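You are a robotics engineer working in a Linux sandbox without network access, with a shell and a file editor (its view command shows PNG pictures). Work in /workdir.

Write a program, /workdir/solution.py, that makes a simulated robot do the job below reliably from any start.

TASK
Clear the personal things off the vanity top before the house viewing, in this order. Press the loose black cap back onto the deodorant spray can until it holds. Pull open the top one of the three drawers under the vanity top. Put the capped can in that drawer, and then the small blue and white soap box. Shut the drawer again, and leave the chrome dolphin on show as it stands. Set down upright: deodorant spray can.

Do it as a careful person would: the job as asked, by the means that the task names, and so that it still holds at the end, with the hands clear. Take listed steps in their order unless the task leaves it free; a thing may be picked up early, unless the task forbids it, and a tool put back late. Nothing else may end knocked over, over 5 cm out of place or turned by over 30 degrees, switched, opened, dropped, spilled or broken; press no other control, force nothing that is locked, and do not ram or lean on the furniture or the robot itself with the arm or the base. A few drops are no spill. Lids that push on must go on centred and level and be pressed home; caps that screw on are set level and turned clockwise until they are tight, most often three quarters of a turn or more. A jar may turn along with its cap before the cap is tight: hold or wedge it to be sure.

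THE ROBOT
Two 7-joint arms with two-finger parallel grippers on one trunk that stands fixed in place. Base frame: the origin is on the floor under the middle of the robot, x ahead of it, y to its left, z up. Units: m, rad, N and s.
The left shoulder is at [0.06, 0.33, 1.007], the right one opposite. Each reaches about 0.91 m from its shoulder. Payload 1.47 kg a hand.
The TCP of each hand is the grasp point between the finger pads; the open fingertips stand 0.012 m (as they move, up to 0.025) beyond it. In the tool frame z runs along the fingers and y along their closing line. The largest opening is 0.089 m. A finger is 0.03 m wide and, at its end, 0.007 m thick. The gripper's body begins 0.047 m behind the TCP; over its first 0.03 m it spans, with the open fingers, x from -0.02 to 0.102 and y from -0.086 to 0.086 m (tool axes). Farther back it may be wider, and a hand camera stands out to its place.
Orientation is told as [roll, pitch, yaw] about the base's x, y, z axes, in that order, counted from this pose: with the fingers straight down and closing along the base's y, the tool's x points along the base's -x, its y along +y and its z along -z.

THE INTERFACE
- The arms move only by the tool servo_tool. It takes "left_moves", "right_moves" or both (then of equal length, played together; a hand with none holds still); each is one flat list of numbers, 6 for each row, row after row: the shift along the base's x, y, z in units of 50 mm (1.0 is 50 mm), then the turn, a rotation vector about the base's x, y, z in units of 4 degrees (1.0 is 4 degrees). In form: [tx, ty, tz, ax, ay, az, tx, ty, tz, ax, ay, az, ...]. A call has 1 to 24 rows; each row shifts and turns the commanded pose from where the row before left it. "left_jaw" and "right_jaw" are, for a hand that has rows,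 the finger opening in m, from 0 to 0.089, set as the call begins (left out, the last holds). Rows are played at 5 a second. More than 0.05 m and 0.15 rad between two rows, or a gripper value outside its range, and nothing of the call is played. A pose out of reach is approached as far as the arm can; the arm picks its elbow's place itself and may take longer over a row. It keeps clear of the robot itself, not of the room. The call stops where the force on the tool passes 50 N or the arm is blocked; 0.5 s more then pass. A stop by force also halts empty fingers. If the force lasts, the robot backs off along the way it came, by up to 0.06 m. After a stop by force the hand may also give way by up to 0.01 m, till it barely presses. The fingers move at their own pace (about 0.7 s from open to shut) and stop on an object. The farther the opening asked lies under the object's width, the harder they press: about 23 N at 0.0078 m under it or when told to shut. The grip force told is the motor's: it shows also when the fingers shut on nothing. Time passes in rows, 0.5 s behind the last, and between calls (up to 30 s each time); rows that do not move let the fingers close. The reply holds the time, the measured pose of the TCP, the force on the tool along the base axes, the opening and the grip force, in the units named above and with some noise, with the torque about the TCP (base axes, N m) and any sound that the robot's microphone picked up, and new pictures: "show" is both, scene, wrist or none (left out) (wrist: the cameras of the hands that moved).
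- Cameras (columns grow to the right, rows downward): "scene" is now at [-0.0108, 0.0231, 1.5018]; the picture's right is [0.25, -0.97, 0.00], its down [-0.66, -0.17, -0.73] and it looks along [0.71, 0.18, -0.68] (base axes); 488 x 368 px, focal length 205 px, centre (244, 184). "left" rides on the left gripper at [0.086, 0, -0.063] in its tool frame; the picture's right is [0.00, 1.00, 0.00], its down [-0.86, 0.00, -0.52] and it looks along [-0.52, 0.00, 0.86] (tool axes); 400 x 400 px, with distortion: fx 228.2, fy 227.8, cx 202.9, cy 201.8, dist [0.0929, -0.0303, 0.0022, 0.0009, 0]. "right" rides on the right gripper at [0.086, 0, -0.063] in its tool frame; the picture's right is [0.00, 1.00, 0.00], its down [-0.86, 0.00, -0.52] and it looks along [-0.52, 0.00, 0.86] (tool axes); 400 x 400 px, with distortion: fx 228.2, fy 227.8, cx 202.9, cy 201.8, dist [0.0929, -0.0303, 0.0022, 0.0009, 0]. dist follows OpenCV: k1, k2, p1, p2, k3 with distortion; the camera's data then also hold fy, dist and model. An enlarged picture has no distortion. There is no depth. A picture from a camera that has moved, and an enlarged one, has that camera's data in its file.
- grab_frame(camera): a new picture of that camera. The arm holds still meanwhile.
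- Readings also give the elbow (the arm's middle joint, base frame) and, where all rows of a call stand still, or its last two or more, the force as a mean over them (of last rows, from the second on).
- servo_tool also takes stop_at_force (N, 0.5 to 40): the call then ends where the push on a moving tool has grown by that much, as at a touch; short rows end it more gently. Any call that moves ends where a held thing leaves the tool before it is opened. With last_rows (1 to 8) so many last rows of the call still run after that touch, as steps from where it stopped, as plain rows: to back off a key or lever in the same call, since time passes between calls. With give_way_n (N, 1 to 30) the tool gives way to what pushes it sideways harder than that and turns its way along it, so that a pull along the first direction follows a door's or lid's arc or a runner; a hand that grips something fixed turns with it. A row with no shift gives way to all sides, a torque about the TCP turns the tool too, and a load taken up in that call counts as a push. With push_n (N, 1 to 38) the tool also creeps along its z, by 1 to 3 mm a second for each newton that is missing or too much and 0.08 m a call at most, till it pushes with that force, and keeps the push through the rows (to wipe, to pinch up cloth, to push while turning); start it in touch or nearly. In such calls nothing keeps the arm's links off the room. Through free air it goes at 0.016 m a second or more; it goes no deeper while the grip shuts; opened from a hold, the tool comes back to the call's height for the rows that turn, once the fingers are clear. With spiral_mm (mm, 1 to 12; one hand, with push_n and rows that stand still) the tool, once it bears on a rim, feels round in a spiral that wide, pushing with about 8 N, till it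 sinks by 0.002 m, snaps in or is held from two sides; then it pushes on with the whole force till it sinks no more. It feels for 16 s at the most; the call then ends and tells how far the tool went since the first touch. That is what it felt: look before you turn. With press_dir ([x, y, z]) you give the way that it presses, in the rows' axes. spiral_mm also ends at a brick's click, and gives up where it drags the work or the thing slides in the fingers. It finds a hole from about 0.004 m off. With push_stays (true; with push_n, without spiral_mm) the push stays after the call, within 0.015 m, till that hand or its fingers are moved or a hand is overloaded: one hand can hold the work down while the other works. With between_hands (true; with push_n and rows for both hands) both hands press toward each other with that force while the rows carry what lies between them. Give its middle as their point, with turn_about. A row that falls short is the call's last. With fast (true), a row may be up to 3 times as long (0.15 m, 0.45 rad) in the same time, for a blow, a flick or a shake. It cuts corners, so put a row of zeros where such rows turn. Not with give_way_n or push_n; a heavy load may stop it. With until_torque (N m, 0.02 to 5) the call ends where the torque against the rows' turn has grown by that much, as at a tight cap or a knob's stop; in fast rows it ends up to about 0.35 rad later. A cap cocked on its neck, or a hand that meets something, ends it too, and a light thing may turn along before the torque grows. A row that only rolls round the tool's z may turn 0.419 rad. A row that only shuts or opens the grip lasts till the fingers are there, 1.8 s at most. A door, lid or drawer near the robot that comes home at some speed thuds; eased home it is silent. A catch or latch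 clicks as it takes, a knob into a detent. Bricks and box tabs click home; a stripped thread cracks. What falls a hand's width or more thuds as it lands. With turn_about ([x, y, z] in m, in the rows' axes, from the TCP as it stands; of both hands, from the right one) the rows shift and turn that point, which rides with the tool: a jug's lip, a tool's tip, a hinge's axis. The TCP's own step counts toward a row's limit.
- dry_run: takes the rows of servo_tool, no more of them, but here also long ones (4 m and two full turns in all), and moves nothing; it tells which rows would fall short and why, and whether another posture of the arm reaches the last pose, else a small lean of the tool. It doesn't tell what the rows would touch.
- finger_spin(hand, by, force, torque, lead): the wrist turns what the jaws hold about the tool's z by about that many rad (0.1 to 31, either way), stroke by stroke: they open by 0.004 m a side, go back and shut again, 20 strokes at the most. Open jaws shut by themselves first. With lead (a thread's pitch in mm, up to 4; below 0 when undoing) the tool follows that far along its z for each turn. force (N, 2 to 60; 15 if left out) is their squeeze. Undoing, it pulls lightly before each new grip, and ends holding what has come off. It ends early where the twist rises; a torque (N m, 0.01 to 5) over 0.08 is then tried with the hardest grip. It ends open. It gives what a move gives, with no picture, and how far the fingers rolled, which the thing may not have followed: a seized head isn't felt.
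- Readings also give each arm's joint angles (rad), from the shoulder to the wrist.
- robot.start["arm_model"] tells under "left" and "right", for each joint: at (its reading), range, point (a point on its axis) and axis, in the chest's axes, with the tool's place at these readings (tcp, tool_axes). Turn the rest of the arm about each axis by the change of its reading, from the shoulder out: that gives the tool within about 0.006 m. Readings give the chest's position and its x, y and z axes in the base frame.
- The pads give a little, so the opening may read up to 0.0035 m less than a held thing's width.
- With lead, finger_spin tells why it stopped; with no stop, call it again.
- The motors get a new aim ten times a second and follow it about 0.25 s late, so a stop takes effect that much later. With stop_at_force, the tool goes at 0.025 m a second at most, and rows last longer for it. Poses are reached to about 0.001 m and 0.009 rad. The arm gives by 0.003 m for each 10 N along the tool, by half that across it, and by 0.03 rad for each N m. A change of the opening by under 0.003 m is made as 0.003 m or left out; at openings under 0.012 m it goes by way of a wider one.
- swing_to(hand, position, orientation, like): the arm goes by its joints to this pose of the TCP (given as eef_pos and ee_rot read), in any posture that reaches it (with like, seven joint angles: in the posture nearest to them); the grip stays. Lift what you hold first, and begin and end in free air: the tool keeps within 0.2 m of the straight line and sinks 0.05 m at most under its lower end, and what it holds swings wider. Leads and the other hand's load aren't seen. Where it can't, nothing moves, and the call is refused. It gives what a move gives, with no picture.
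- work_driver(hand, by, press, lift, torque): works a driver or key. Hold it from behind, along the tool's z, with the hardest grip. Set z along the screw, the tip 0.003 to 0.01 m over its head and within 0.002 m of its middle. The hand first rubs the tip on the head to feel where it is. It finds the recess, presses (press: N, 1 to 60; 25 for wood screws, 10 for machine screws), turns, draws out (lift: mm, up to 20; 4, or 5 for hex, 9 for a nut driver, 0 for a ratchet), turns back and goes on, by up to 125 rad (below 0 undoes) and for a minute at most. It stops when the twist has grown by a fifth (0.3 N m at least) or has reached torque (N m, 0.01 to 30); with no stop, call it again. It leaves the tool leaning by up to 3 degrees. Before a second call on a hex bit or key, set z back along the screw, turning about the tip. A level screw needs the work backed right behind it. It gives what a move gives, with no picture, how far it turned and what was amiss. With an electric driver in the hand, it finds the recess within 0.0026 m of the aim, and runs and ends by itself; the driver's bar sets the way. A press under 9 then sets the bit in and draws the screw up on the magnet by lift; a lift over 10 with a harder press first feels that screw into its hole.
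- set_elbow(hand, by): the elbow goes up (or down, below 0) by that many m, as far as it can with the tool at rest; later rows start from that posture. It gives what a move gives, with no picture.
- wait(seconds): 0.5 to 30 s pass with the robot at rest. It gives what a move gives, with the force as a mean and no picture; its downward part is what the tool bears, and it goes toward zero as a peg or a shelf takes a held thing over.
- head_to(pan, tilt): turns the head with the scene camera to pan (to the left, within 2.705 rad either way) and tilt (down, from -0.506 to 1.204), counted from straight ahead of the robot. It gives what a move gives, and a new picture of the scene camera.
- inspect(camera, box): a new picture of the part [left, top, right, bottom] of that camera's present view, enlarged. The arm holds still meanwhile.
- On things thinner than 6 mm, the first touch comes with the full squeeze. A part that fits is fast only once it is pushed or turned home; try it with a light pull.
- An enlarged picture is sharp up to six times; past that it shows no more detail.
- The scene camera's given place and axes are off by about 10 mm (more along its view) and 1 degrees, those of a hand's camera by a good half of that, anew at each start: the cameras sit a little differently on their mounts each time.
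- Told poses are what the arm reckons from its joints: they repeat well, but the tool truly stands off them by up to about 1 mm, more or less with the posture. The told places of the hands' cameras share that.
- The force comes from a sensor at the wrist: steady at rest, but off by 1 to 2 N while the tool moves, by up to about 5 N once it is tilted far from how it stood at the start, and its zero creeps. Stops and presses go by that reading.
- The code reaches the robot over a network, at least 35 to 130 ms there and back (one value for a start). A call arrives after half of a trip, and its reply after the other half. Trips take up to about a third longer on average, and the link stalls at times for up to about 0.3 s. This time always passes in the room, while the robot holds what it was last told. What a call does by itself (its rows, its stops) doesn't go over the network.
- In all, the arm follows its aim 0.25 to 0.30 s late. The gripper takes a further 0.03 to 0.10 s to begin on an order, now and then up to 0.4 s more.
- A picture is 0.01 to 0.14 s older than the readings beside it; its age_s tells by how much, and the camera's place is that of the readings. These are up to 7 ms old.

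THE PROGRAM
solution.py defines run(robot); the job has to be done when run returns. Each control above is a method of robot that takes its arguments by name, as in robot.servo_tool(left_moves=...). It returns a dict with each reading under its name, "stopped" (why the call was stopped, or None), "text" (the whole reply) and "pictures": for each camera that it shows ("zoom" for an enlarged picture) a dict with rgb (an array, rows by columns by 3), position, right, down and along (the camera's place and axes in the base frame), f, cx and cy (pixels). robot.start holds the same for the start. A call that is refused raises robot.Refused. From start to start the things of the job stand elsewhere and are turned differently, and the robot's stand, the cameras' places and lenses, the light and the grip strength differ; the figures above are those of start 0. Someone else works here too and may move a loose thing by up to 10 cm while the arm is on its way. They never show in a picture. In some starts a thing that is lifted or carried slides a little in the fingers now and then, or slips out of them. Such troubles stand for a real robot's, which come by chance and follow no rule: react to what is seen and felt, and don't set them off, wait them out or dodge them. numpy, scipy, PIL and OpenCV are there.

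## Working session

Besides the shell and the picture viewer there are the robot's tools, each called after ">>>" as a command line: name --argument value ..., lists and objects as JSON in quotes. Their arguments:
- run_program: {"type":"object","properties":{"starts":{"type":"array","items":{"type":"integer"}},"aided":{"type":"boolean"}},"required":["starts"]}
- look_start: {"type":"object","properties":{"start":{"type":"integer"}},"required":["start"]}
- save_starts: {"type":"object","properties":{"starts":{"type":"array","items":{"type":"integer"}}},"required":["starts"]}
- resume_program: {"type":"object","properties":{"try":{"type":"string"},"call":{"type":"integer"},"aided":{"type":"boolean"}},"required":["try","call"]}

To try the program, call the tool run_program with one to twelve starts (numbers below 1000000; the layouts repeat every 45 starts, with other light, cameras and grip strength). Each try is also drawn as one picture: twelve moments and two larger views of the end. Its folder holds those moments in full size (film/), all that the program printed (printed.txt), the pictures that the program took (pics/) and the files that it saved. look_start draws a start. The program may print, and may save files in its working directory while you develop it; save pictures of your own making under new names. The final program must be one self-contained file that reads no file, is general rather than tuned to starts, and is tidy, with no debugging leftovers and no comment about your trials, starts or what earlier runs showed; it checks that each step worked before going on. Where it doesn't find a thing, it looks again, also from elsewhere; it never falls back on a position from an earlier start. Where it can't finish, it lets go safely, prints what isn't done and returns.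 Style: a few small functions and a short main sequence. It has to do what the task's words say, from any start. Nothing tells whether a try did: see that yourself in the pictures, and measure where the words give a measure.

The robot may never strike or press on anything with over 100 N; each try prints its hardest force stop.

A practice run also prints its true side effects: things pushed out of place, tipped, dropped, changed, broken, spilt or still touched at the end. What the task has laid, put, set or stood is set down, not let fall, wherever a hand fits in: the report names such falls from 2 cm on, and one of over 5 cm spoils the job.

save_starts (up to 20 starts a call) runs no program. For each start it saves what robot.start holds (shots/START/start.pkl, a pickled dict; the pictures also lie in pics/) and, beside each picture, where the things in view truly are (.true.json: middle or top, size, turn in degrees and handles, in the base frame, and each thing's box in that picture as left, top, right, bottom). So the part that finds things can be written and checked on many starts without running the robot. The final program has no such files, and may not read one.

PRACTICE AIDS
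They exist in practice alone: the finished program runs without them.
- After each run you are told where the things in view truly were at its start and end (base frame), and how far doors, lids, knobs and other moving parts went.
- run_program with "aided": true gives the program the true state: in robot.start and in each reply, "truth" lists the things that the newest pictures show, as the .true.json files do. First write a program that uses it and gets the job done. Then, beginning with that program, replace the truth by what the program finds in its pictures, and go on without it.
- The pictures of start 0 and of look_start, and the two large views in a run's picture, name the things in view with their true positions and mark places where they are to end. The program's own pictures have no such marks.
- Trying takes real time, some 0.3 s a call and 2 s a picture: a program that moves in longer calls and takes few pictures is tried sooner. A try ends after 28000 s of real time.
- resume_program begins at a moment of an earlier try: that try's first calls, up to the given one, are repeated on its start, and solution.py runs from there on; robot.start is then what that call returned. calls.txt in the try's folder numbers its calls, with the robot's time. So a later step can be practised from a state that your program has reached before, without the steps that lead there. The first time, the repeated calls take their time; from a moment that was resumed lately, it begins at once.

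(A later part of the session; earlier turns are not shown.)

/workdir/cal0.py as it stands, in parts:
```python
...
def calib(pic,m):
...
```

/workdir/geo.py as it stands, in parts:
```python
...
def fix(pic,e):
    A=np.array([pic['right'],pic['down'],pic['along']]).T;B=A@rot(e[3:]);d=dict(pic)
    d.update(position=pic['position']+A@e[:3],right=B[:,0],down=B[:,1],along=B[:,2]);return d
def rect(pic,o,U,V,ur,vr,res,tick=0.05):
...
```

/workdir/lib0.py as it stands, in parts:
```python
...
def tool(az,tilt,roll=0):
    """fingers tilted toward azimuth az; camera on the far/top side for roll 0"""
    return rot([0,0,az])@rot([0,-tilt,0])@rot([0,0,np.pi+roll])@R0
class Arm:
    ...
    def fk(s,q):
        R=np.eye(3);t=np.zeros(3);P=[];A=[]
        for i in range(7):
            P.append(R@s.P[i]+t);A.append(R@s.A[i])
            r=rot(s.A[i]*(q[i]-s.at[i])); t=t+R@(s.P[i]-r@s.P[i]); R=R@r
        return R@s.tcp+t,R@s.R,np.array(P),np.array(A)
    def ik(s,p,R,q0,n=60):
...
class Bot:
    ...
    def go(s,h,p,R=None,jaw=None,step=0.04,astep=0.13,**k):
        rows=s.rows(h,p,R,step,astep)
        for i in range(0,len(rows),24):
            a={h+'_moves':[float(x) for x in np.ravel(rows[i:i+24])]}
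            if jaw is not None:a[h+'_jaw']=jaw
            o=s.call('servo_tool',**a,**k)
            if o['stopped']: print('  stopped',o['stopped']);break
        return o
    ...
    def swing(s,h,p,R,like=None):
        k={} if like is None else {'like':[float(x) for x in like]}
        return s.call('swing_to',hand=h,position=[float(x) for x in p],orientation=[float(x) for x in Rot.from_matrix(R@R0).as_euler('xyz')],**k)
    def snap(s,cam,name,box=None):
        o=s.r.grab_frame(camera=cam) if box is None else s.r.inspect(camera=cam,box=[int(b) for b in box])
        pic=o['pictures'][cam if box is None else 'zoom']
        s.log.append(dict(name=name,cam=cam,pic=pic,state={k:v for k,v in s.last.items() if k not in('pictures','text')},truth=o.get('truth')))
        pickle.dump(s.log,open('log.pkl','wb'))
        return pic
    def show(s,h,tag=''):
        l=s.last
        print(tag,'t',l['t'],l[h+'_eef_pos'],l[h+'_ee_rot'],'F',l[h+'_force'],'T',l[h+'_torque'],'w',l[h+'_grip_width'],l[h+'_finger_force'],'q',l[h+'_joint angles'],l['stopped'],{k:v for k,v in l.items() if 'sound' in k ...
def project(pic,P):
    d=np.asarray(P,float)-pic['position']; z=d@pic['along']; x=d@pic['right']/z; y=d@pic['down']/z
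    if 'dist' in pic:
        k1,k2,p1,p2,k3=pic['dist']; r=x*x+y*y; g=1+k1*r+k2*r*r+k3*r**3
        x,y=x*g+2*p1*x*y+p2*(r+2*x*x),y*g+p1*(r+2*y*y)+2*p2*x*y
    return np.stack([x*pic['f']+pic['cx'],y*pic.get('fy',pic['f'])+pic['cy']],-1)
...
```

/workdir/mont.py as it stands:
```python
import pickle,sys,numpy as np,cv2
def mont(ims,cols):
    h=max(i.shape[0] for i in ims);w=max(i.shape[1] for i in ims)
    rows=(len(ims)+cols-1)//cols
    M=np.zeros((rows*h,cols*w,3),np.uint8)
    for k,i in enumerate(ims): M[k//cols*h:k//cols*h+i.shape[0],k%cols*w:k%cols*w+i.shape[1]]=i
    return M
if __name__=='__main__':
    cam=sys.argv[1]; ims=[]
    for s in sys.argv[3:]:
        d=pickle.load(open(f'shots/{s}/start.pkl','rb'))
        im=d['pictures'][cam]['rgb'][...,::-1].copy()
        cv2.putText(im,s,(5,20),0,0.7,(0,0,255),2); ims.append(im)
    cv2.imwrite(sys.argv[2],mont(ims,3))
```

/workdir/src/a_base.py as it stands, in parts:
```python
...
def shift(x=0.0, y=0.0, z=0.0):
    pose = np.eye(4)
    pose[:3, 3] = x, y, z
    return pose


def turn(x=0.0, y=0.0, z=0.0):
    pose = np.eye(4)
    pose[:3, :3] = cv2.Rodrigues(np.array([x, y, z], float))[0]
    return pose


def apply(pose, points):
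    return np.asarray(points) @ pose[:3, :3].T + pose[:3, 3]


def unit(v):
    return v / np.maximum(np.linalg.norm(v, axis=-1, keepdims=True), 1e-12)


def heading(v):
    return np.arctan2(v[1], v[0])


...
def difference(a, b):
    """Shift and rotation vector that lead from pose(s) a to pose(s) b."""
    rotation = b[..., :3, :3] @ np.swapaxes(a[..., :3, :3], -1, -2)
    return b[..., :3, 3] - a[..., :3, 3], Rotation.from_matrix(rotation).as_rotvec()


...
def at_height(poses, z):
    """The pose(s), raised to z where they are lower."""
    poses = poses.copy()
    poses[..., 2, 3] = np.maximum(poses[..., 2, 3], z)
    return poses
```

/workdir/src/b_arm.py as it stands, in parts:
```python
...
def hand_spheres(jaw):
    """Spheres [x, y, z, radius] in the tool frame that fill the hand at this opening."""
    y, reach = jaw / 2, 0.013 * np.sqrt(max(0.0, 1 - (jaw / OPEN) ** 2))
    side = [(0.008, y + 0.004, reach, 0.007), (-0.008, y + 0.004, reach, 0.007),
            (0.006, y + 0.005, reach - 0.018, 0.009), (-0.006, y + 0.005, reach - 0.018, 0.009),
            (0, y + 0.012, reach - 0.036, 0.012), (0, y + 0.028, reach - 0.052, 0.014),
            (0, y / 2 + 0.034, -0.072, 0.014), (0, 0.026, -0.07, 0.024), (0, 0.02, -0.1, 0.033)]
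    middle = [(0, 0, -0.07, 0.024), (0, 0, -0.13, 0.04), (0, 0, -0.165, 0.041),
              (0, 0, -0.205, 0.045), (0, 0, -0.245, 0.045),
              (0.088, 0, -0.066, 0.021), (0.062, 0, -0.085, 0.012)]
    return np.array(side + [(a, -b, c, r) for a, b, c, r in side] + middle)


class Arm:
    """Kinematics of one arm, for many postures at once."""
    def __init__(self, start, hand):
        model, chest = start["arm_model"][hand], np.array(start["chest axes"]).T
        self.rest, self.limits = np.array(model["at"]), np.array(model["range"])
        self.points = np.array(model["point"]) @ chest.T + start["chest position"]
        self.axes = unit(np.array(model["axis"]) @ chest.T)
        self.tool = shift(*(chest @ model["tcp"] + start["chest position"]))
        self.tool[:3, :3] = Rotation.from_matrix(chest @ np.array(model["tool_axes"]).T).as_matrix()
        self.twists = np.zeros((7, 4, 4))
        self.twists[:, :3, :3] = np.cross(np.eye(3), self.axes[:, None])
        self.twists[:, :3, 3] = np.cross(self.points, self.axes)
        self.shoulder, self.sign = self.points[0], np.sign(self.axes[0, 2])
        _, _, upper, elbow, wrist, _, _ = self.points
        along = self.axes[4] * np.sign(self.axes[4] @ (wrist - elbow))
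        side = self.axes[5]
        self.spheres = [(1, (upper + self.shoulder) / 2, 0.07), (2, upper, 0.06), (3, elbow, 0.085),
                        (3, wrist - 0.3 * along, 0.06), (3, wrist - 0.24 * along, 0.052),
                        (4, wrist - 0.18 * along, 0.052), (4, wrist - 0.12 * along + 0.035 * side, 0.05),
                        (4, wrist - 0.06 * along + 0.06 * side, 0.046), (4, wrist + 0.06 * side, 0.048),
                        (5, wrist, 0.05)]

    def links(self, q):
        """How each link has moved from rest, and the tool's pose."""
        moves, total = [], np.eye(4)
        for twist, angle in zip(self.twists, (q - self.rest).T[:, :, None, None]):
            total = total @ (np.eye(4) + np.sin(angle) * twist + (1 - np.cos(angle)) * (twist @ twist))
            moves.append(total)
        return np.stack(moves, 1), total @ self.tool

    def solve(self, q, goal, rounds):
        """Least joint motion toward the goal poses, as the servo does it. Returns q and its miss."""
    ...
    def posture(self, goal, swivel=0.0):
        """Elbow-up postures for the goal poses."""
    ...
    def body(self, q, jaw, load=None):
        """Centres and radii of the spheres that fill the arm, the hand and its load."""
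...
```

View /workdir/v/a.png

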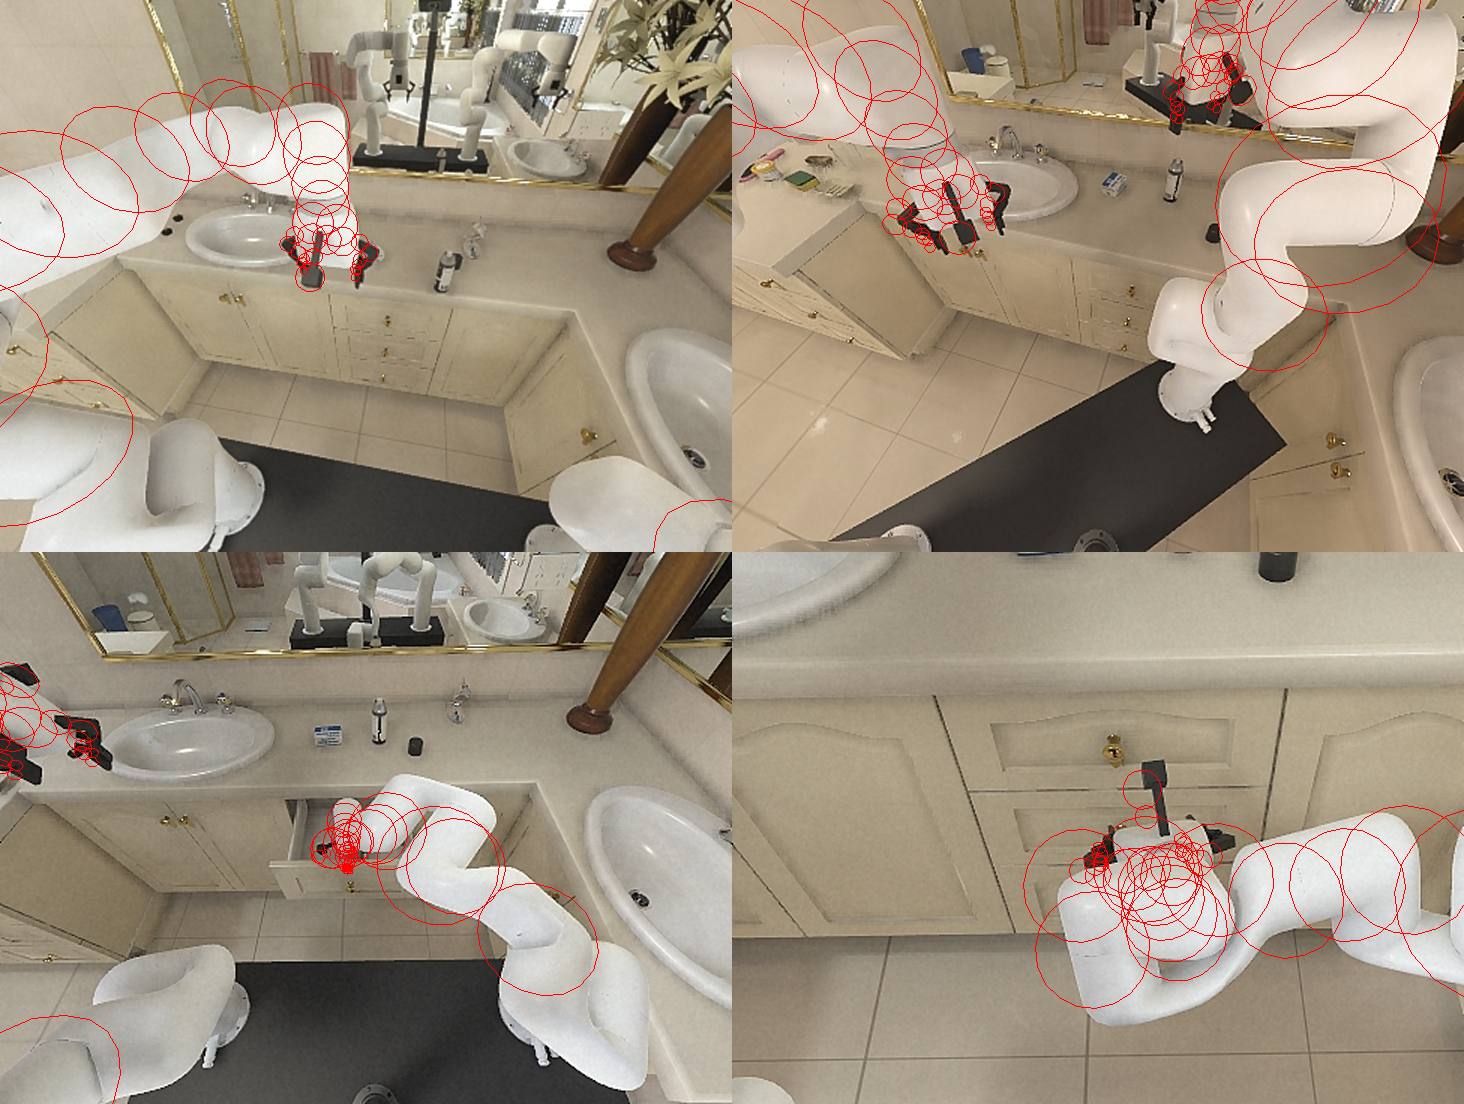

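```bash
cd /workdir; cat > solution.py <<'E'
import sys; sys.path.insert(0,'/workdir')
from lib0 import *
def run(robot):
    b=Bot(robot)
    arm=Arm(robot.start,'right')
    q=np.array([0.5,0.3,0,1.87,0,1.0,0]);p,R,_,_=arm.fk(q)
    b.swing('right',p,R,q); b.show('right')
    al=Arm(robot.start,'left')
    b.snap('left','cal')
    for p,R in (([0.33,0.2,1.27],tool(-1.1,2.05)),([0.5,0.1,1.55],tool(-2.0,1.3)),([0.72,0.1,1.3],tool(-2.1,1.9))):
        try: b.swing('left',p,R); b.snap('left','a')
        except robot.Refused as e: print(e)
    q=np.array([0.5,0.3,0,1.87,1.2,1.0,0]);p,R,_,_=arm.fk(q)
    b.swing('left',[0.33,0.25,1.27],tool(-1.1,2.05))
    b.swing('right',p,R,q); b.show('right'); b.snap('left','a')
E
cat > t3.py <<'E'
import sys
from geo import *
exec(open('src/a_base.py').read()+open('src/b_arm.py').read())
from mont import mont
ims=[]
def draw(pic,S,st):
    im=cv2.resize(pic['rgb'][...,::-1],None,fx=1.8,fy=1.8,interpolation=cv2.INTER_CUBIC)
    for h in ['right']:
        P,r=Arm(S,h).body(np.array([st[h+'_joint angles']]),st[h+'_grip_width'])
        for p,rr in zip(P[0],r):
            d=p-pic['position']
            if unit(d)@pic['along']<.6: continue
            a=unit(np.cross(d,[0,0,1.]));b=unit(np.cross(d,a));t=np.linspace(0,6.28,20)[:,None]
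            cv2.polylines(im,[(project(pic,p+rr*(a*np.cos(t)+b*np.sin(t)))*1.8).astype(np.int32)],True,(0,0,255),1)
    ims.append(im[:480])
S=pickle.load(open(f'shots/0/start.pkl','rb'))
L=pickle.load(open(sys.argv[1]+'/log.pkl','rb'));e=calib(L[0]['pic'],M)[0]
for l in L[1:]: draw(fix(l['pic'],e),S,l['state'])
cv2.imwrite('v/a.png',mont(ims,2))
E
python3 - <<'E'
s=open('/workdir/src/b_arm.py').read()
a=s.index("        self.spheres = [");b=s.index("    def links")
s=s[:a]+'''        self.spheres = [(1, (upper + self.shoulder) / 2, 0.08), (2, upper, 0.06), (3, elbow, 0.095),
                        (3, wrist - 0.32 * along, 0.065), (3, wrist - 0.24 * along, 0.055),
                        (4, wrist - 0.17 * along, 0.052), (4, wrist - 0.15 * along + 0.05 * side, 0.05),
                        (4, wrist - 0.11 * along + 0.08 * side, 0.042),
                        (4, wrist - 0.06 * along + 0.085 * side, 0.04),
                        (4, wrist + 0.075 * side, 0.05), (5, wrist, 0.052)]

'''+s[b:]
open('/workdir/src/b_arm.py','w').write(s)
E
```

```text
(no output)
```

>>> run_program --starts '[0]' --aided true

```text
start 0: the program crashed; ended at 4 s after 6 calls; force stops 0; side effects: none; picture: runs/010_start0/film.png
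truly, at the start (base frame, m): deodorant can middle [0.84, -0.035, 0.927], turned 92.0 degrees; vanity top drawer middle [0.793, 0.06, 0.638], slid to 0.0 (shut 0.0, open 0.293); soap box middle [0.851, 0.136, 0.867], turned 96.0 degrees
truly, at the end (base frame, m): deodorant can middle [0.84, -0.035, 0.927], turned 92.0 degrees; vanity top drawer middle [0.793, 0.06, 0.638], slid to 0.0 (shut 0.0, open 0.293); soap box middle [0.851, 0.136, 0.867], turned 96.0 degrees
truly, parts that move: vanity top drawer slides from 0 (shut) to 293 (open) mm: 0 at the start, 0 to 0 on the way, 0 at the end
 t 3.5 [0.5272, -0.0754, 0.8935] [-0.002, -0.03, -2.644] F [-0.1, 0.1, -0.1] T [-0.01, -0.02, 0.0] w 0.0888 0.0 q [0.501, 0.3, -0.002, 1.868, 0.003, 1.004, 0.0] None {}
it found no way there; nothing moved
it found no way there; nothing moved
it found no way there; nothing moved
Traceback (most recent call last):
  File "solution.py", line 14, in run
    b.swing('left',[0.33,0.25,1.27],tool(-1.1,2.05))
    ~~~~~~~^^^^^^^^^^^^^^^^^^^^^^^^^^^^^^^^^^^^^^^^^
  File "/workdir/lib0.py", line 56, in swing
    return s.call('swing_to',hand=h,position=[float(x) for x in p],orientation=[float(x) for x in Rot.from_matrix(R@R0).as_euler('xyz')],**k)
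           ~~~~~~^^^^^^^^^^^^^^^^^^^^^^^^^^^^^^^^^^^^^^^^^^^^^^^^^^^^^^^^^^^^^^^^^^^^^^^^^^^^^^^^^^^^^^^^^^^^^^^^^^^^^^^^^^^^^^^^^^^^^^^^^^^^
  File "/workdir/lib0.py", line 35, in call
    o=getattr(s.r,name)(**k)
Refused: it found no way there; nothing moved
```

```bash
cd /workdir; cat > solution.py <<'E'
import sys; sys.path.insert(0,'/workdir')
from lib0 import *
def run(robot):
    b=Bot(robot)
    arm=Arm(robot.start,'right')
    b.snap('left','cal')
    al=Arm(robot.start,'left')
    b.go('left',[0.42,0.3,1.25])
    q=np.array([0.3,0.3,0,1.87,0,1.0,0]);p,R,_,_=arm.fk(q)
    b.swing('right',p,R,q); b.show('right')
    b.go('left',[0.45,0.15,1.3],tool(-2.2,1.0,np.pi)); b.show('left');b.snap('left','a')
    b.go('left',[0.42,0.05,1.42],tool(-2.0,0.6,np.pi)); b.show('left');b.snap('left','a')
    for q5 in(1.0,-1.0):
        q=np.array([0.3,0.3,0,1.87,q5,1.0,0]);p,R,_,_=arm.fk(q)
        b.swing('right',p,R,q); b.show('right'); b.snap('left','a')
E
```

```text
(no output)
```

>>> run_program --starts '[0]' --aided true

```text
start 0: the program ran to its end; ended at 15 s after 11 calls; force stops 0; side effects: none; picture: runs/011_start0/film.png
truly, at the start (base frame, m): deodorant can middle [0.84, -0.035, 0.927], turned 92.0 degrees; vanity top drawer middle [0.793, 0.06, 0.638], slid to 0.0 (shut 0.0, open 0.293); soap box middle [0.851, 0.136, 0.867], turned 96.0 degrees
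truly, at the end (base frame, m): deodorant can middle [0.84, -0.035, 0.927], turned 92.0 degrees; vanity top drawer middle [0.793, 0.06, 0.638], slid to 0.0 (shut 0.0, open 0.293); soap box middle [0.851, 0.136, 0.867], turned 96.0 degrees; lid middle [0.78, -0.15, 0.871], turned 180.0 degrees; chrome dolphin middle [0.973, -0.32, 0.918], turned 180.0 degrees
truly, parts that move: vanity top drawer slides from 0 (shut) to 293 (open) mm: 0 at the start, 0 to 0 on the way, 0 at the end
 t 5.2 [0.5683, -0.1731, 0.8931] [0.002, -0.026, -2.84] F [0.1, 0.0, 0.2] T [-0.01, 0.02, 0.0] w 0.0888 0.1 q [0.3, 0.298, -0.002, 1.874, -0.002, 0.995, -0.002] None {}
 t 8.6 [0.4425, 0.1917, 1.2848] [-0.334, -0.738, -1.389] F [0.1, -0.3, -0.4] T [0.01, 0.01, 0.0] w 0.0888 0.2 q [3.061, -1.464, 0.143, 1.25, -1.431, 2.536, -3.061] None {}
 t 9.5 [0.4417, 0.1914, 1.2867] [-0.331, -0.74, -1.391] F [-0.4, 0.0, 0.1] T [0.01, -0.04, 0.04] w 0.0888 0.0 q [3.06, -1.461, 0.143, 1.248, -1.429, 2.534, -3.061] None {}
 t 11.5 [0.5686, -0.0263, 0.9572] [-0.794, -0.234, 2.953] F [-0.7, -0.3, 1.0] T [-0.06, -0.09, -0.09] w 0.0888 0.0 q [0.269, 0.298, 0.037, 1.871, 0.986, 0.991, 0.007] None {}
 t 14.6 [0.6513, -0.2943, 0.9567] [0.796, -0.234, -2.358] F [-0.4, -0.2, -1.2] T [-0.1, -0.11, 0.05] w 0.0888 0.1 q [0.312, 0.3, -0.016, 1.871, -0.995, 0.997, 0.0] None {}
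```

```bash
cd /workdir; python3 t3.py runs/011_start0
```

```text
(no output)
```

View /workdir/v/a.png

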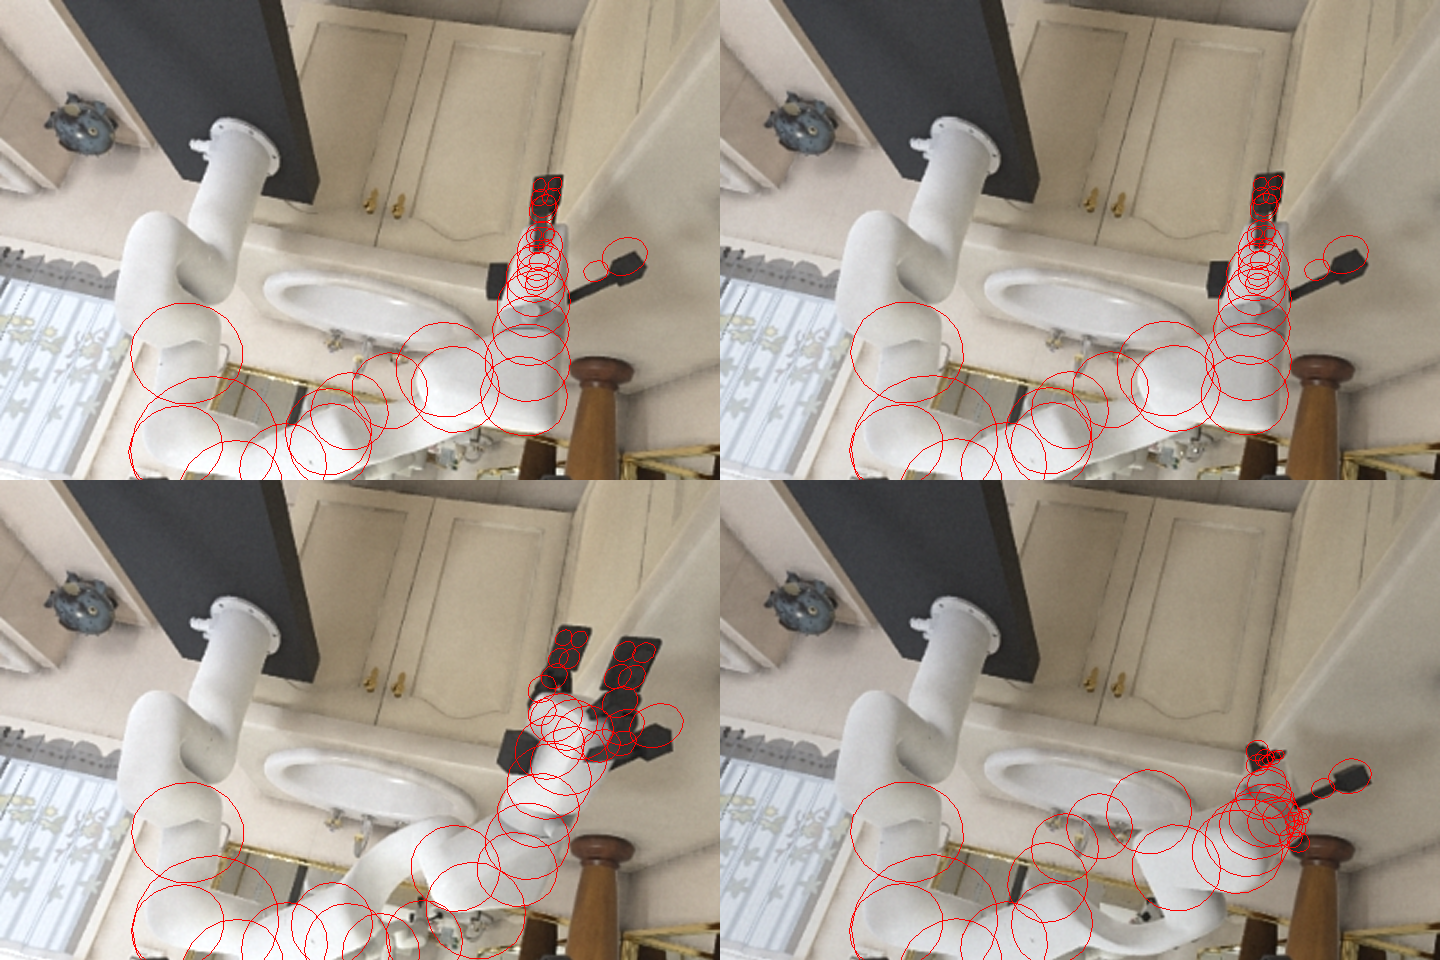

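```bash
cd /workdir; python3 - <<'E'
s=open('/workdir/src/b_arm.py').read()
s=s.replace("side = self.axes[5]","side = -self.axes[5]")
s=s.replace("(0.088, 0, -0.066, 0.021), (0.062, 0, -0.085, 0.012)]","(0.088, 0, -0.076, 0.022), (0.058, 0, -0.105, 0.012), (-0.043, 0, -0.108, 0.025)]")
s=s.replace("(0, 0.026, -0.07, 0.024), (0, 0.02, -0.1, 0.033)","(0, 0.024, -0.074, 0.027), (0, 0.02, -0.1, 0.034)").replace("[(0, 0, -0.07, 0.024)","[(0, 0, -0.074, 0.027)")
s=s.replace("(0, 0, -0.245, 0.045)","(0, 0, -0.245, 0.05)")
open('/workdir/src/b_arm.py','w').write(s)
E
sed -i 's/for l in L\[1:\]/for l in L[3:]/' t3.py; python3 t3.py runs/011_start0
```

```text
(no output)
```

View /workdir/v/a.png

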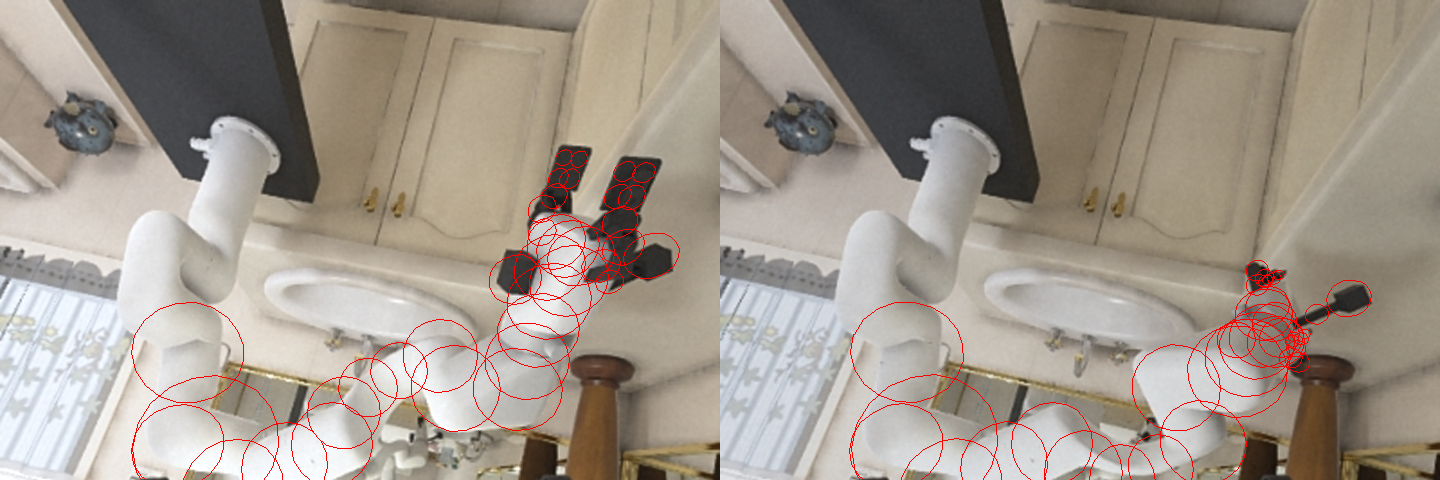

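```bash
cd /workdir; sed -i 's/(5, wrist, 0.052)/(5, wrist, 0.058)/' src/b_arm.py; cat > t4.py <<'E'
from geo import *
L=pickle.load(open('runs/011_start0/log.pkl','rb'));e=calib(L[0]['pic'],M)[0]
c=fix(L[1]['pic'],e)
print(onz(c,[(306/1.8,203/1.8),(152/1.8,176/1.8),(256/1.8,0),(30/1.8,0)],.74))
d=ray(c,[(320/1.8,188/1.8)])[0];print(c['position']+d*(0.16-c['position'][0])/d[0])
ims=[]
for s,h in((44,'right'),(28,'right'),(14,'right')):
    S=pickle.load(open(f'shots/{s}/start.pkl','rb'));p=S['pictures'][h];c=fix(p,calib(p,M)[0])
    if s==44: ims.append(rect(c,[0,0,.74],[0,1,0],[1,0,0],(-.25,-.6),(.3,-.05),.001))
ims.append(rect(fix(L[1]['pic'],e),[0,0,.74],[0,1,0],[1,0,0],(-.25,-.6),(.3,-.05),.001))
cv2.imwrite('v/a.png',mont(ims,2))
E
python3 t4.py
```

```text
[[ 0.15066264 -0.4594827   0.74      ]
 [-0.20928961 -0.47163238  0.74      ]
 [ 0.16117261 -0.07976293  0.74      ]
 [-0.18614381 -0.12462621  0.74      ]]
[ 0.16       -0.48875668  0.6754632 ]
```

View /workdir/v/a.png

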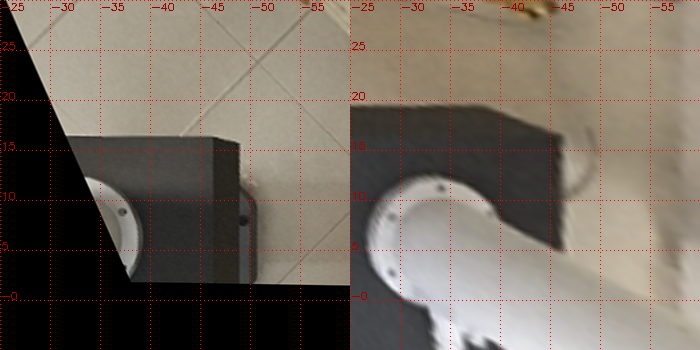

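```bash
cd /workdir
cat > src/c_room.py <<'E'
# ---------------------------------------------------------------- what is in the way

FURNITURE = [  # x, y and z ranges in the vanity's frame
    ((0.0, 0.6), (-1.2, 1.2), (0.78, TOP_Z)),       # top
    ((0.015, 0.6), (0.19, 1.2), (0.0, 0.78)),       # cabinet left of, right of and under the drawer
    ((0.015, 0.6), (-1.2, -0.19), (0.0, 0.78)),
    ((0.0, 0.6), (-0.19, 0.19), (0.0, 0.56)),
    ((0.425, 0.6), (-1.2, 1.2), (TOP_Z, 2.0)),      # mirror wall
    ((-1.0, 0.0), (-1.2, -0.54), (0.0, 0.87)),      # side wing, its taps and its wall
    ((-0.5, 0.0), (-1.2, -0.85), (TOP_Z, 1.04)),
    ((-1.5, 0.6), (-1.2, -1.0), (TOP_Z, 2.0)),
    ((0.04, 0.45), (0.28, 0.83), (TOP_Z, 0.87)),    # basin and its taps
    ((0.27, 0.45), (0.42, 0.68), (TOP_Z, 1.02)),
    ((0.2, 0.45), (-1.0, -0.75), (TOP_Z, 1.3)),     # vase and its flowers
    ((0.05, 0.45), (-1.0, -0.6), (1.3, 2.0)),
    ((-0.45, 0.6), (0.93, 1.4), (0.0, 1.1)),        # chest at the left end
]
DRAWER = [  # the same for the shut drawer: floor, sides, front wall and front panel
    ((0.03, 0.39), (-0.19, 0.19), (0.565, FLOOR_Z)),
    ((0.03, 0.39), (0.177, 0.195), (0.565, 0.705)),
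    ((0.03, 0.39), (-0.195, -0.177), (0.565, 0.705)),
    ((0.024, 0.058), (-0.215, 0.215), (0.565, 0.705)),
    ((0.015, 0.034), (-0.215, 0.215), (0.715, 0.78)),
]
PLATE = ((-0.2, 0.162), (-0.462, 0.462), (0.68, 0.74))
TRUNK = [PLATE, ((-0.13, -0.05), (-0.04, 0.04), (0.74, 1.5)), ((-0.15, 0.06), (-0.1, 0.1), (1.42, 1.6))]
SIZES = {"cap": (2 * RADIUS, 2 * RADIUS, CAP_H), "can": (2 * RADIUS, 2 * RADIUS, CAN_H),
         "capped can": (2 * RADIUS, 2 * RADIUS, CAP_SEAT + CAP_H), "soap box": SOAP, "dolphin": DOLPHIN}
ROUND = ("cap", "can", "capped can")

Solid = namedtuple("Solid", "pose half rounding")  # a box whose edges along its z are rounded


def solid(frame, ranges, rounding=0.0):
    low, high = np.array(ranges, float).T
    return Solid(frame @ shift(*(low + high) / 2), (high - low) / 2 - (rounding, rounding, 0), rounding)


def thing_solid(name, pose, margin=0.0):
    """A thing's pose has its origin in the middle of its foot."""
    x, y, z = SIZES[name]
    rounding = {"soap box": 0.004, "dolphin": 0.02}.get(name, RADIUS) + margin
    x, y = x / 2 + margin, y / 2 + margin
    return solid(pose, ((-x, x), (-y, y), (-margin, z + margin)), rounding)


def distance(points, body):
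    out = np.maximum(np.abs((points - body.pose[:3, 3]) @ body.pose[:3, :3]) - body.half, 0)
    flat = np.maximum(np.hypot(out[..., 0], out[..., 1]) - body.rounding, 0)
    return np.hypot(flat, out[..., 2])


class Room:
    """What is known so far: the vanity's pose, how far the drawer is out, and the loose things."""

    def __init__(self):
        self.vanity, self.out = None, 0.0
        self.things, self.brushes = {}, []

    def drawer(self):
        return self.vanity @ shift(-self.out)

    def knob(self):
        return self.drawer() @ shift(z=KNOB_Z[0])

    def solids(self, skip=()):
        found = [solid(self.vanity, ranges) for ranges in FURNITURE]
        if "drawer" not in skip:
            found += [solid(self.drawer(), ranges) for ranges in DRAWER]
            found += [brush._replace(pose=self.drawer() @ brush.pose) for brush in self.brushes]
        return found + [thing_solid(name, pose, 0.01 if name == "dolphin" else 0.003)
                        for name, pose in self.things.items() if name not in skip]

    def travel(self):
        """How far the drawer can come out before its front nears the robot's own plate."""
        front = apply(self.vanity, [(0.015, y, 0.71) for y in np.linspace(-0.215, 0.215, 44)])
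        plate = solid(np.eye(4), PLATE)
        return next((out for out in np.arange(0.275, 0.1, -0.005)
                     if distance(front - out * self.vanity[:3, 0], plate).min() > 0.008), 0.1)


E
cat > src/d_plan.py <<'E'
# ---------------------------------------------------------------- planning

FREE_Z = 1.12                                    # the tool swings freely above this height
LOOK_BACK = 0.13                                 # first look at a thing from this far behind its grip
TILTS = (-0.9, -0.6, -0.3, 0.0, 0.25, 0.5, 0.7, 0.9, 1.1, 1.3)
TURNS = np.array([turn(z=a) for a in np.arange(24) * np.pi / 12])
RELEASE = {"cap": 0.07, "can": 0.07, "capped can": 0.07, "soap box": 0.076}

Plan = namedtuple("Plan", "cost hand posture poses")


class Planner:
    """Tries out straight tool paths on the arm model; an infinite cost means it can't be done."""

    def __init__(self, arms, room):
        self.arms, self.room = arms, room

    def crowding(self, hand, centres, radii, skip, own=0):
        """Grows as spheres come within 3 cm of anything. The first `own` ones may touch the trunk."""
        trunk = [solid(np.eye(4), ranges) for ranges in TRUNK]
        for name, arm in self.arms.items():
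            top = 1.08 if name == hand else 1.4
            trunk.append(solid(shift(*arm.shoulder[:2]), ((-0.1, 0.1), (-0.1, 0.1), (0.8, top)), 0.1))
        room = [(distance(centres, body) - radii).min(1) for body in self.room.solids(skip)]
        room = np.array(room + [(distance(centres[:, own:], body) - radii[own:]).min(1) for body in trunk])
        return np.where(room.min(0) < 0.002, np.inf, (np.maximum(1 - room / 0.03, 0) ** 2).sum(0))

    def strain(self, hand, q, jaw, load=None, skip=()):
        """Cost of postures: things close by, joints near their ends and a stretched elbow."""
        arm = self.arms[hand]
        low = np.maximum(arm.limits[:, 0], (-9, -1.3, -9, 0.55, -9, -1.2, -9))
        high = np.minimum(arm.limits[:, 1], (9, 1.75, 9, 2.8, 9, 2.3, 9))
        spare = np.minimum(q - low, high - q)
        cost = (np.maximum(1 - spare / 0.4, 0) ** 2).sum(1) + 0.03 * (q[:, 4] ** 2 + q[:, 5] ** 2 / 4)
        cost[spare.min(1) < 0.05] = np.inf
        return cost + self.crowding(hand, *arm.body(q, jaw, load), skip, own=4)

    def stand(self, hand, poses, jaw, load=None, skip=()):
        """The best posture for each tool pose, and its cost."""
        arm, local = self.arms[hand], hand_spheres(jaw)
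        centres = local[:, :3] @ poses[:, :3, :3].transpose(0, 2, 1) + poses[:, None, :3, 3]
        wrists = poses[:, :3, 3] - 0.247 * poses[:, :3, 2]
        near = np.flatnonzero(np.linalg.norm(wrists - arm.shoulder, axis=1) < 0.72)
        near = near[np.isfinite(self.crowding(hand, centres[near], local[:, 3], skip))] if len(near) else near
        best, costs = np.zeros((len(poses), 7)), np.full(len(poses), np.inf)
        for swivel in (0.0, 0.7, -0.7) if len(near) else ():
            q, miss = arm.posture(poses[near], swivel)
            cost = self.strain(hand, q, jaw, None if load is None else load[near], skip) + 0.2 * abs(swivel)
            better = (miss < 0.001) & (cost < costs[near])
            best[near[better]], costs[near[better]] = q[better], cost[better]
        return best, costs

    def trace(self, hand, q, costs, way, jaw, load=None, skip=()):
        """Follow straight lines through the way's poses. Returns the last postures and worst costs."""
        arm, q, costs = self.arms[hand], q.copy(), costs.copy()
        for goal in way:
            live = np.flatnonzero(np.isfinite(costs))
            if not len(live):
                break
            first = arm.links(q[live])[1]
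            offset, rotation = difference(first, goal[live])
            steps = int(1 + max(np.linalg.norm(offset, axis=1).max() / 0.02,
                                np.linalg.norm(rotation, axis=1).max() / 0.12))
            for part in np.arange(1, steps + 1) / steps:
                pose = first.copy()
                pose[:, :3, :3] = Rotation.from_rotvec(part * rotation).as_matrix() @ first[:, :3, :3]
                pose[:, :3, 3] += part * offset
                moved, miss = arm.solve(q[live], pose, 2)
                cost = self.strain(hand, moved, jaw, None if load is None else load[live], skip)
                cost[(miss > 0.002) | (np.abs(moved - q[live]).max(1) > 0.3)] = np.inf
                q[live], costs[live] = moved, np.maximum(costs[live], cost)
                keep = np.isfinite(cost)
                live, first, offset, rotation = live[keep], first[keep], offset[keep], rotation[keep]
                if not len(live):
                    break
        return q, costs

    def approach(self, hand, poses, back, jaw, skip=()):
        """Postures at the poses and high above `back`, and the cost of coming down from there."""
        q, costs = self.stand(hand, poses, jaw, skip=skip)
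        high, costs = self.trace(hand, q, costs, [back, at_height(back, FREE_Z)], jaw, skip=skip)
        return q, high, costs

    def carry(self, name, goals, goal_costs, onto=None):
        """The cheapest way for one hand to take a thing and set it down at one of the goal poses."""
        holds, kinds, picks = grips(name, self.room.things[name])
        loads = np.array([load_spheres(name, hold) for hold in holds])
        plans = [self.carry_with(hand, name, holds, loads, kinds, picks, goals, goal_costs, onto)
                 for hand in HANDS]
        return min(filter(None, plans), key=lambda plan: plan.cost, default=None)

    def carry_with(self, hand, name, holds, loads, kinds, picks, goals, goal_costs, onto):
        jaw, skip = RELEASE[name], (name, onto)
        backs = picks @ shift(z=-LOOK_BACK)
        q_pick, q_high, pick_costs = self.approach(hand, picks, backs, OPEN, (name,))
        usable = np.unique(kinds[np.isfinite(pick_costs)])
        if not len(usable):
            return None
        place_kinds = np.repeat(usable, len(goals))
        places = (goals[None] @ holds[usable, None]).reshape(-1, 4, 4)
        q_place, place_costs = self.stand(hand, places, jaw, loads[place_kinds], skip)
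        leaves = places @ shift(z=-0.07) if onto else places
        _, place_costs = self.trace(hand, q_place, place_costs, [leaves, at_height(leaves, 1.0)], jaw, skip=skip)
        place_costs += np.tile(goal_costs, len(usable))
        i, j = np.nonzero((kinds[:, None] == place_kinds) & np.isfinite(pick_costs[:, None] + place_costs))
        costs = pick_costs[i] + place_costs[j] + 0.1 * np.abs(q_pick[i] - q_place[j]).sum(1)
        order = np.argsort(costs)[:600]
        for chunk in np.array_split(order, len(order) // 100 + 1) if len(order) else ():
            a, b = i[chunk], j[chunk]
            for rise in (0.2,) if onto else (0.03, 0.07, 0.2):
                z = np.maximum(TOP_Z + rise + places[b, 2, 3] - goals[b % len(goals), 2, 3], picks[a, 2, 3] + 0.03)
                way = [at_height(picks[a], z), at_height(places[b], z), places[b]]
                load, start = loads[kinds[a]], np.zeros(len(a))
                q, cost = self.trace(hand, q_pick[a], start, way[:2], jaw, load, (name,))
                q, cost = self.trace(hand, q, cost, way[2:], jaw, load, skip)
                q, cost = self.trace(hand, q, cost, [leaves[b], at_height(leaves[b], FREE_Z)], jaw, skip=skip)
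                k = np.argmin(cost + costs[chunk])
                if np.isfinite(cost[k]):
                    poses = dict(back=backs[a[k]], pick=picks[a[k]], lift=way[0][k], over=way[1][k],
                                 place=way[2][k], leave=leaves[b[k]])
                    return Plan(cost[k] + costs[chunk[k]] + 2 * rise, hand, q_high[a[k]], poses)
        return None

    def slide(self, ends):
        """A grip on the knob that takes the drawer to the first of these openings that can be reached."""
        room, was = self.room, self.room.out
        holds = np.array([turn(x=roll) @ aim((-0.004, 0, 0), np.pi, tilt)
                          for roll in np.arange(-1.2, 1.3, 0.2) for tilt in (-0.6, -0.75, -0.95)])
        grip = room.knob() @ holds
        back = room.knob() @ shift(-0.03) @ holds @ shift(z=-0.07)
        starts = {hand: self.approach(hand, grip, back, 0.06) for hand in HANDS}
        for end in ends:
            plans = []
            for hand, (q, q_high, costs) in starts.items():
                for room.out in np.linspace(was, end, 8)[1:]:
                    grip_now = room.knob() @ holds
                    q, costs = self.trace(hand, q, costs, [grip_now], 0.04, skip=("drawer",))
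                leave = room.knob() @ shift(-0.012) @ holds @ shift(z=-0.05)
                _, costs = self.trace(hand, q, costs, [leave, at_height(leave, FREE_Z)], 0.06)
                k = np.argmin(costs)
                plans.append(Plan(costs[k], hand, q_high[k],
                                  dict(back=back[k], grip=grip[k], end=grip_now[k], leave=leave[k])))
            room.out = was
            best = min(plans, key=lambda plan: plan.cost)
            if np.isfinite(best.cost):
                return best
        return None


def upright(pose):
    return pose[2, 2] > 0.9


def grips(name, pose):
    """Tool poses relative to the thing, and for each way to take it the number of one and its pose."""
    size = np.array(SIZES[name])
    if name in ROUND and abs(pose[2, 2]) > 0.7:
        depth = 0.01 if name == "cap" else 0.03 if name == "capped can" else 0.037
        point = apply(pose, (0, 0, size[2] / 2)) + (0, 0, size[2] / 2 - depth)
        holds = np.linalg.inv(pose) @ np.array([aim(point, 0, tilt) for tilt in TILTS])
        picks = (pose @ TURNS)[None] @ holds[:, None]
        return holds, np.repeat(np.arange(len(holds)), len(TURNS)), picks.reshape(-1, 4, 4)
    point = apply(pose, (0, 0, size[2] / 2))
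    point[2] += max(0.029 - np.abs(pose[2, :3]) @ size / 2, 0) if name == "soap box" else 0.005
    level = [k for k in range(3) if abs(pose[2, k]) < 0.7]
    long = 2 if name in ROUND else max(level, key=lambda k: size[k])
    picks = np.array([aim(point, heading(way * pose[:3, long]), tilt) for way in (1, -1) for tilt in TILTS])
    return np.linalg.inv(pose) @ picks, np.arange(len(picks)), picks


def load_spheres(name, hold):
    """Spheres in the tool frame that fill a held thing, but for the foot that it is set down on."""
    x, y, z = SIZES[name]
    if name == "soap box":
        spheres = [(a * (x / 2 - 0.01), b * (y / 2 - 0.01), 0.02, 0.013) for a in (-1, 0, 1) for b in (-1, 1)]
    else:
        spheres = [(0, 0, h, RADIUS + 0.001) for h in np.linspace(0.032, max(z - 0.02, 0.032), 5)]
    spheres = np.array(spheres)
    return np.column_stack([apply(np.linalg.inv(hold), spheres[:, :3]), spheres[:, 3]])


def drawer_spots(room, name):
    """Upright poses on the free part of the drawer's floor, and costs that keep room for the soap."""
    others = room.solids((name,))[len(FURNITURE) + 1:]
    xs = np.arange(0.1, max(room.out, 0.12) + 0.001, 0.02)
    feet = np.array([room.drawer() @ shift(x, y, FLOOR_Z) for x in xs for y in np.arange(-0.135, 0.14, 0.03)])
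    goals = (feet[:, None] @ TURNS[None]).reshape(-1, 4, 4)
    x, y, _ = SIZES[name]
    rim = [(a * x / 2, b * y / 2, 0.01) for a in (-1, 0, 1) for b in (-1, 0, 1)] if name == "soap box" \
        else TURNS[:, :3, 0] * RADIUS + (0, 0, 0.01)
    rims = np.array(rim) @ goals[:, :3, :3].transpose(0, 2, 1) + goals[:, None, :3, 3]
    spare = np.min([distance(rims, body).min(1) for body in others], 0)
    costs = np.maximum(1 - spare / 0.03, 0) ** 2
    if name != "soap box":
        costs += 6 * (0.135 - np.abs(apply(np.linalg.inv(room.vanity), goals[:, :3, 3])[:, 1]))
    return goals[spare > 0.008], costs[spare > 0.008]


E
cat > truthroom.py <<'E'
import json,glob,pickle,os,numpy as np
def load(s):
    S=pickle.load(open(f'shots/{s}/start.pkl','rb'));T={}
    for f in glob.glob(f'shots/{s}/pics/*.true.json'):
        for t in json.load(open(f))['things']: T[t['name']]=t
    return S,T
E
cat > tplan.py <<'E'
import sys,time
exec(''.join(open(f'src/{f}.py').read() for f in('a_base','b_arm','c_room','d_plan')))
from truthroom import *
def desc(p,k='pick'):
    if p is None: return 'NONE'
    T=p.poses[k];t=np.arctan2(T[2,0],-T[2,2]);return f"{p.hand[0]} c{p.cost:.1f} t{t:+.1f}"
def mk(s):
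    S,T=load(s);room=Room();d=T['vanity top drawer']
    room.vanity=shift(*d['handles'][0][:2])@turn(z=heading(-np.array(d['axis'])))
    room.things['cap']=room.vanity@shift(.148,-.21,TOP_Z)
    room.things['can']=shift(*T['deodorant can']['centre'][:2],TOP_Z)
    room.things['soap box']=shift(*T['soap box']['centre'][:2],TOP_Z)@turn(z=np.radians(T['soap box']['yaw']))
    D=json.load(open('dolphins.json')) if os.path.exists('dolphins.json') else {}
    if str(s) in D: room.things['dolphin']=room.vanity@shift(*D[str(s)],TOP_Z)
    room.brushes=[solid(shift(x,y,FLOOR_Z),((-.087,.087),(-.016,.016),(0,.031))) for x,y in((.204,-.042),(.293,-.126))]
    return room,Planner({h:Arm(S,h) for h in HANDS},room)
if __name__=='__main__':
  for s in [int(a) for a in sys.argv[1:]] or range(45):
    t=time.time();room,P=mk(s);out=f'{s:2d} '
    p=P.carry('cap',room.things['can']@shift(z=CAP_SEAT)@TURNS,np.zeros(24),'can');out+='cap '+desc(p)
    del room.things['cap'];room.things['capped can']=room.things.pop('can')
    tr=room.travel();p=P.slide(np.arange(tr,.1,-.02))
    if p: room.out=gap(p.poses['grip'],p.poses['end'])
    out+=f' | open {tr:.3f} {room.out:.3f} '+desc(p,'grip')
    for n in('capped can','soap box'):
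        p=P.carry(n,*drawer_spots(room,n));out+=f' | {n[:4]} '+desc(p)
        if p:
            room.things[n]=p.poses['place']@np.linalg.inv(p.poses['pick'])@room.things[n]
            out+=f" {(np.linalg.inv(room.drawer())@room.things[n])[:2,3].round(2)}"
    p=P.slide([0]);out+=' | shut '+desc(p,'grip')
    print(out,f'{time.time()-t:.0f}s',flush=True)
E
export OMP_NUM_THREADS=1 OPENBLAS_NUM_THREADS=1; timeout 550 python3 tplan.py 0 1 3 8 14 28 30 4
```

```text
 0 cap l c0.7 t+1.1 | open 0.275 0.275 r c0.8 t-0.8 | capp r c1.7 t+0.7 [0.2  0.11] | soap NONE | shut NONE 5s
 1 cap r c0.8 t+1.1 | open 0.275 0.275 r c0.8 t-0.8 | capp r c1.6 t+0.2 [0.16 0.11] | soap NONE | shut NONE 11s
 3 cap r c0.6 t-0.3 | open 0.275 0.235 l c1.3 t-0.6 | capp r c1.6 t+0.2 [0.14 0.1 ] | soap NONE | shut NONE 8s
 8 cap l c1.0 t+1.1 | open 0.275 0.275 l c0.8 t-0.8 | capp r c1.8 t+1.1 [0.14 0.11] | soap l c4.4 t+0.5 [0.2  0.05] | shut l c0.7 t-0.6 6s
14 cap r c0.7 t+0.2 | open 0.200 0.200 r c0.9 t-1.0 | capp r c2.4 t+0.9 [0.14 0.1 ] | soap NONE | shut NONE 4s
28 cap r c0.7 t+0.2 | open 0.150 0.150 l c0.9 t-0.8 | capp NONE | soap NONE | shut l c0.8 t-0.6 2s
30 cap r c0.7 t-0.6 | open 0.275 0.135 r c1.3 t-0.6 | capp NONE | soap NONE | shut NONE 2s
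 4 cap l c0.6 t+0.7 | open 0.275 0.175 r c0.8 t-0.8 | capp l c4.4 t+0.5 [ 0.12 -0.1 ] | soap NONE | shut NONE 3s
```

```bash
cd /workdir; cat > solution.py <<'E'
import sys; sys.path.insert(0,'/workdir')
from lib0 import *
def truth(b): 
    o=b.r.grab_frame(camera='left')
    for t in o['truth']: 
        if 'soap' in t['name']: print('   ',t['centre'],t['yaw'],t['tilt'])
def run(robot):
    b=Bot(robot)
    T={t['name']:t for t in robot.start['truth']}
    S=np.array(T['soap box']['centre'])
    for h,sg in(('right',-1),('left',1)):
        arm=Arm(robot.start,h)
        p=np.array([0.6,sg*0.2,1.15]); R=tool(-0.3*sg,0.9)
        if h=='right':p=np.array([0.3,-.55,1.2]);R=tool(0,.2)
        q,ok=arm.ik(p,R,[0,-0.3,0,1.7,0,1.0,0])
        o=b.swing(h,p,R,q)
    h='left';R=tool(-0.34,1.15)
    tip=R@np.array([-.015,0,.025])
    P=S+[-0.005,0,0.017]-tip
    b.go(h,P+[-.05,0.02,0.08],R,jaw=0.0); b.show(h)
    b.go(h,P+[0,0,0.015],R); b.show(h); truth(b)
    b.go(h,P+[0,0,-0.01],R,stop_at_force=3); b.show(h,'touch'); print(P); truth(b)
    for f in (3,6,10):
        p,_=b.pose(h)
        b.go(h,p+[-0.05,0.017,0],step=0.008,push_n=f,press_dir=[0,0,-1]); b.show(h,f'drag{f}'); truth(b)
    p,_=b.pose(h)
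    b.go(h,p+[0,0,0.1]); truth(b)
E
```

```text
(no output)
```

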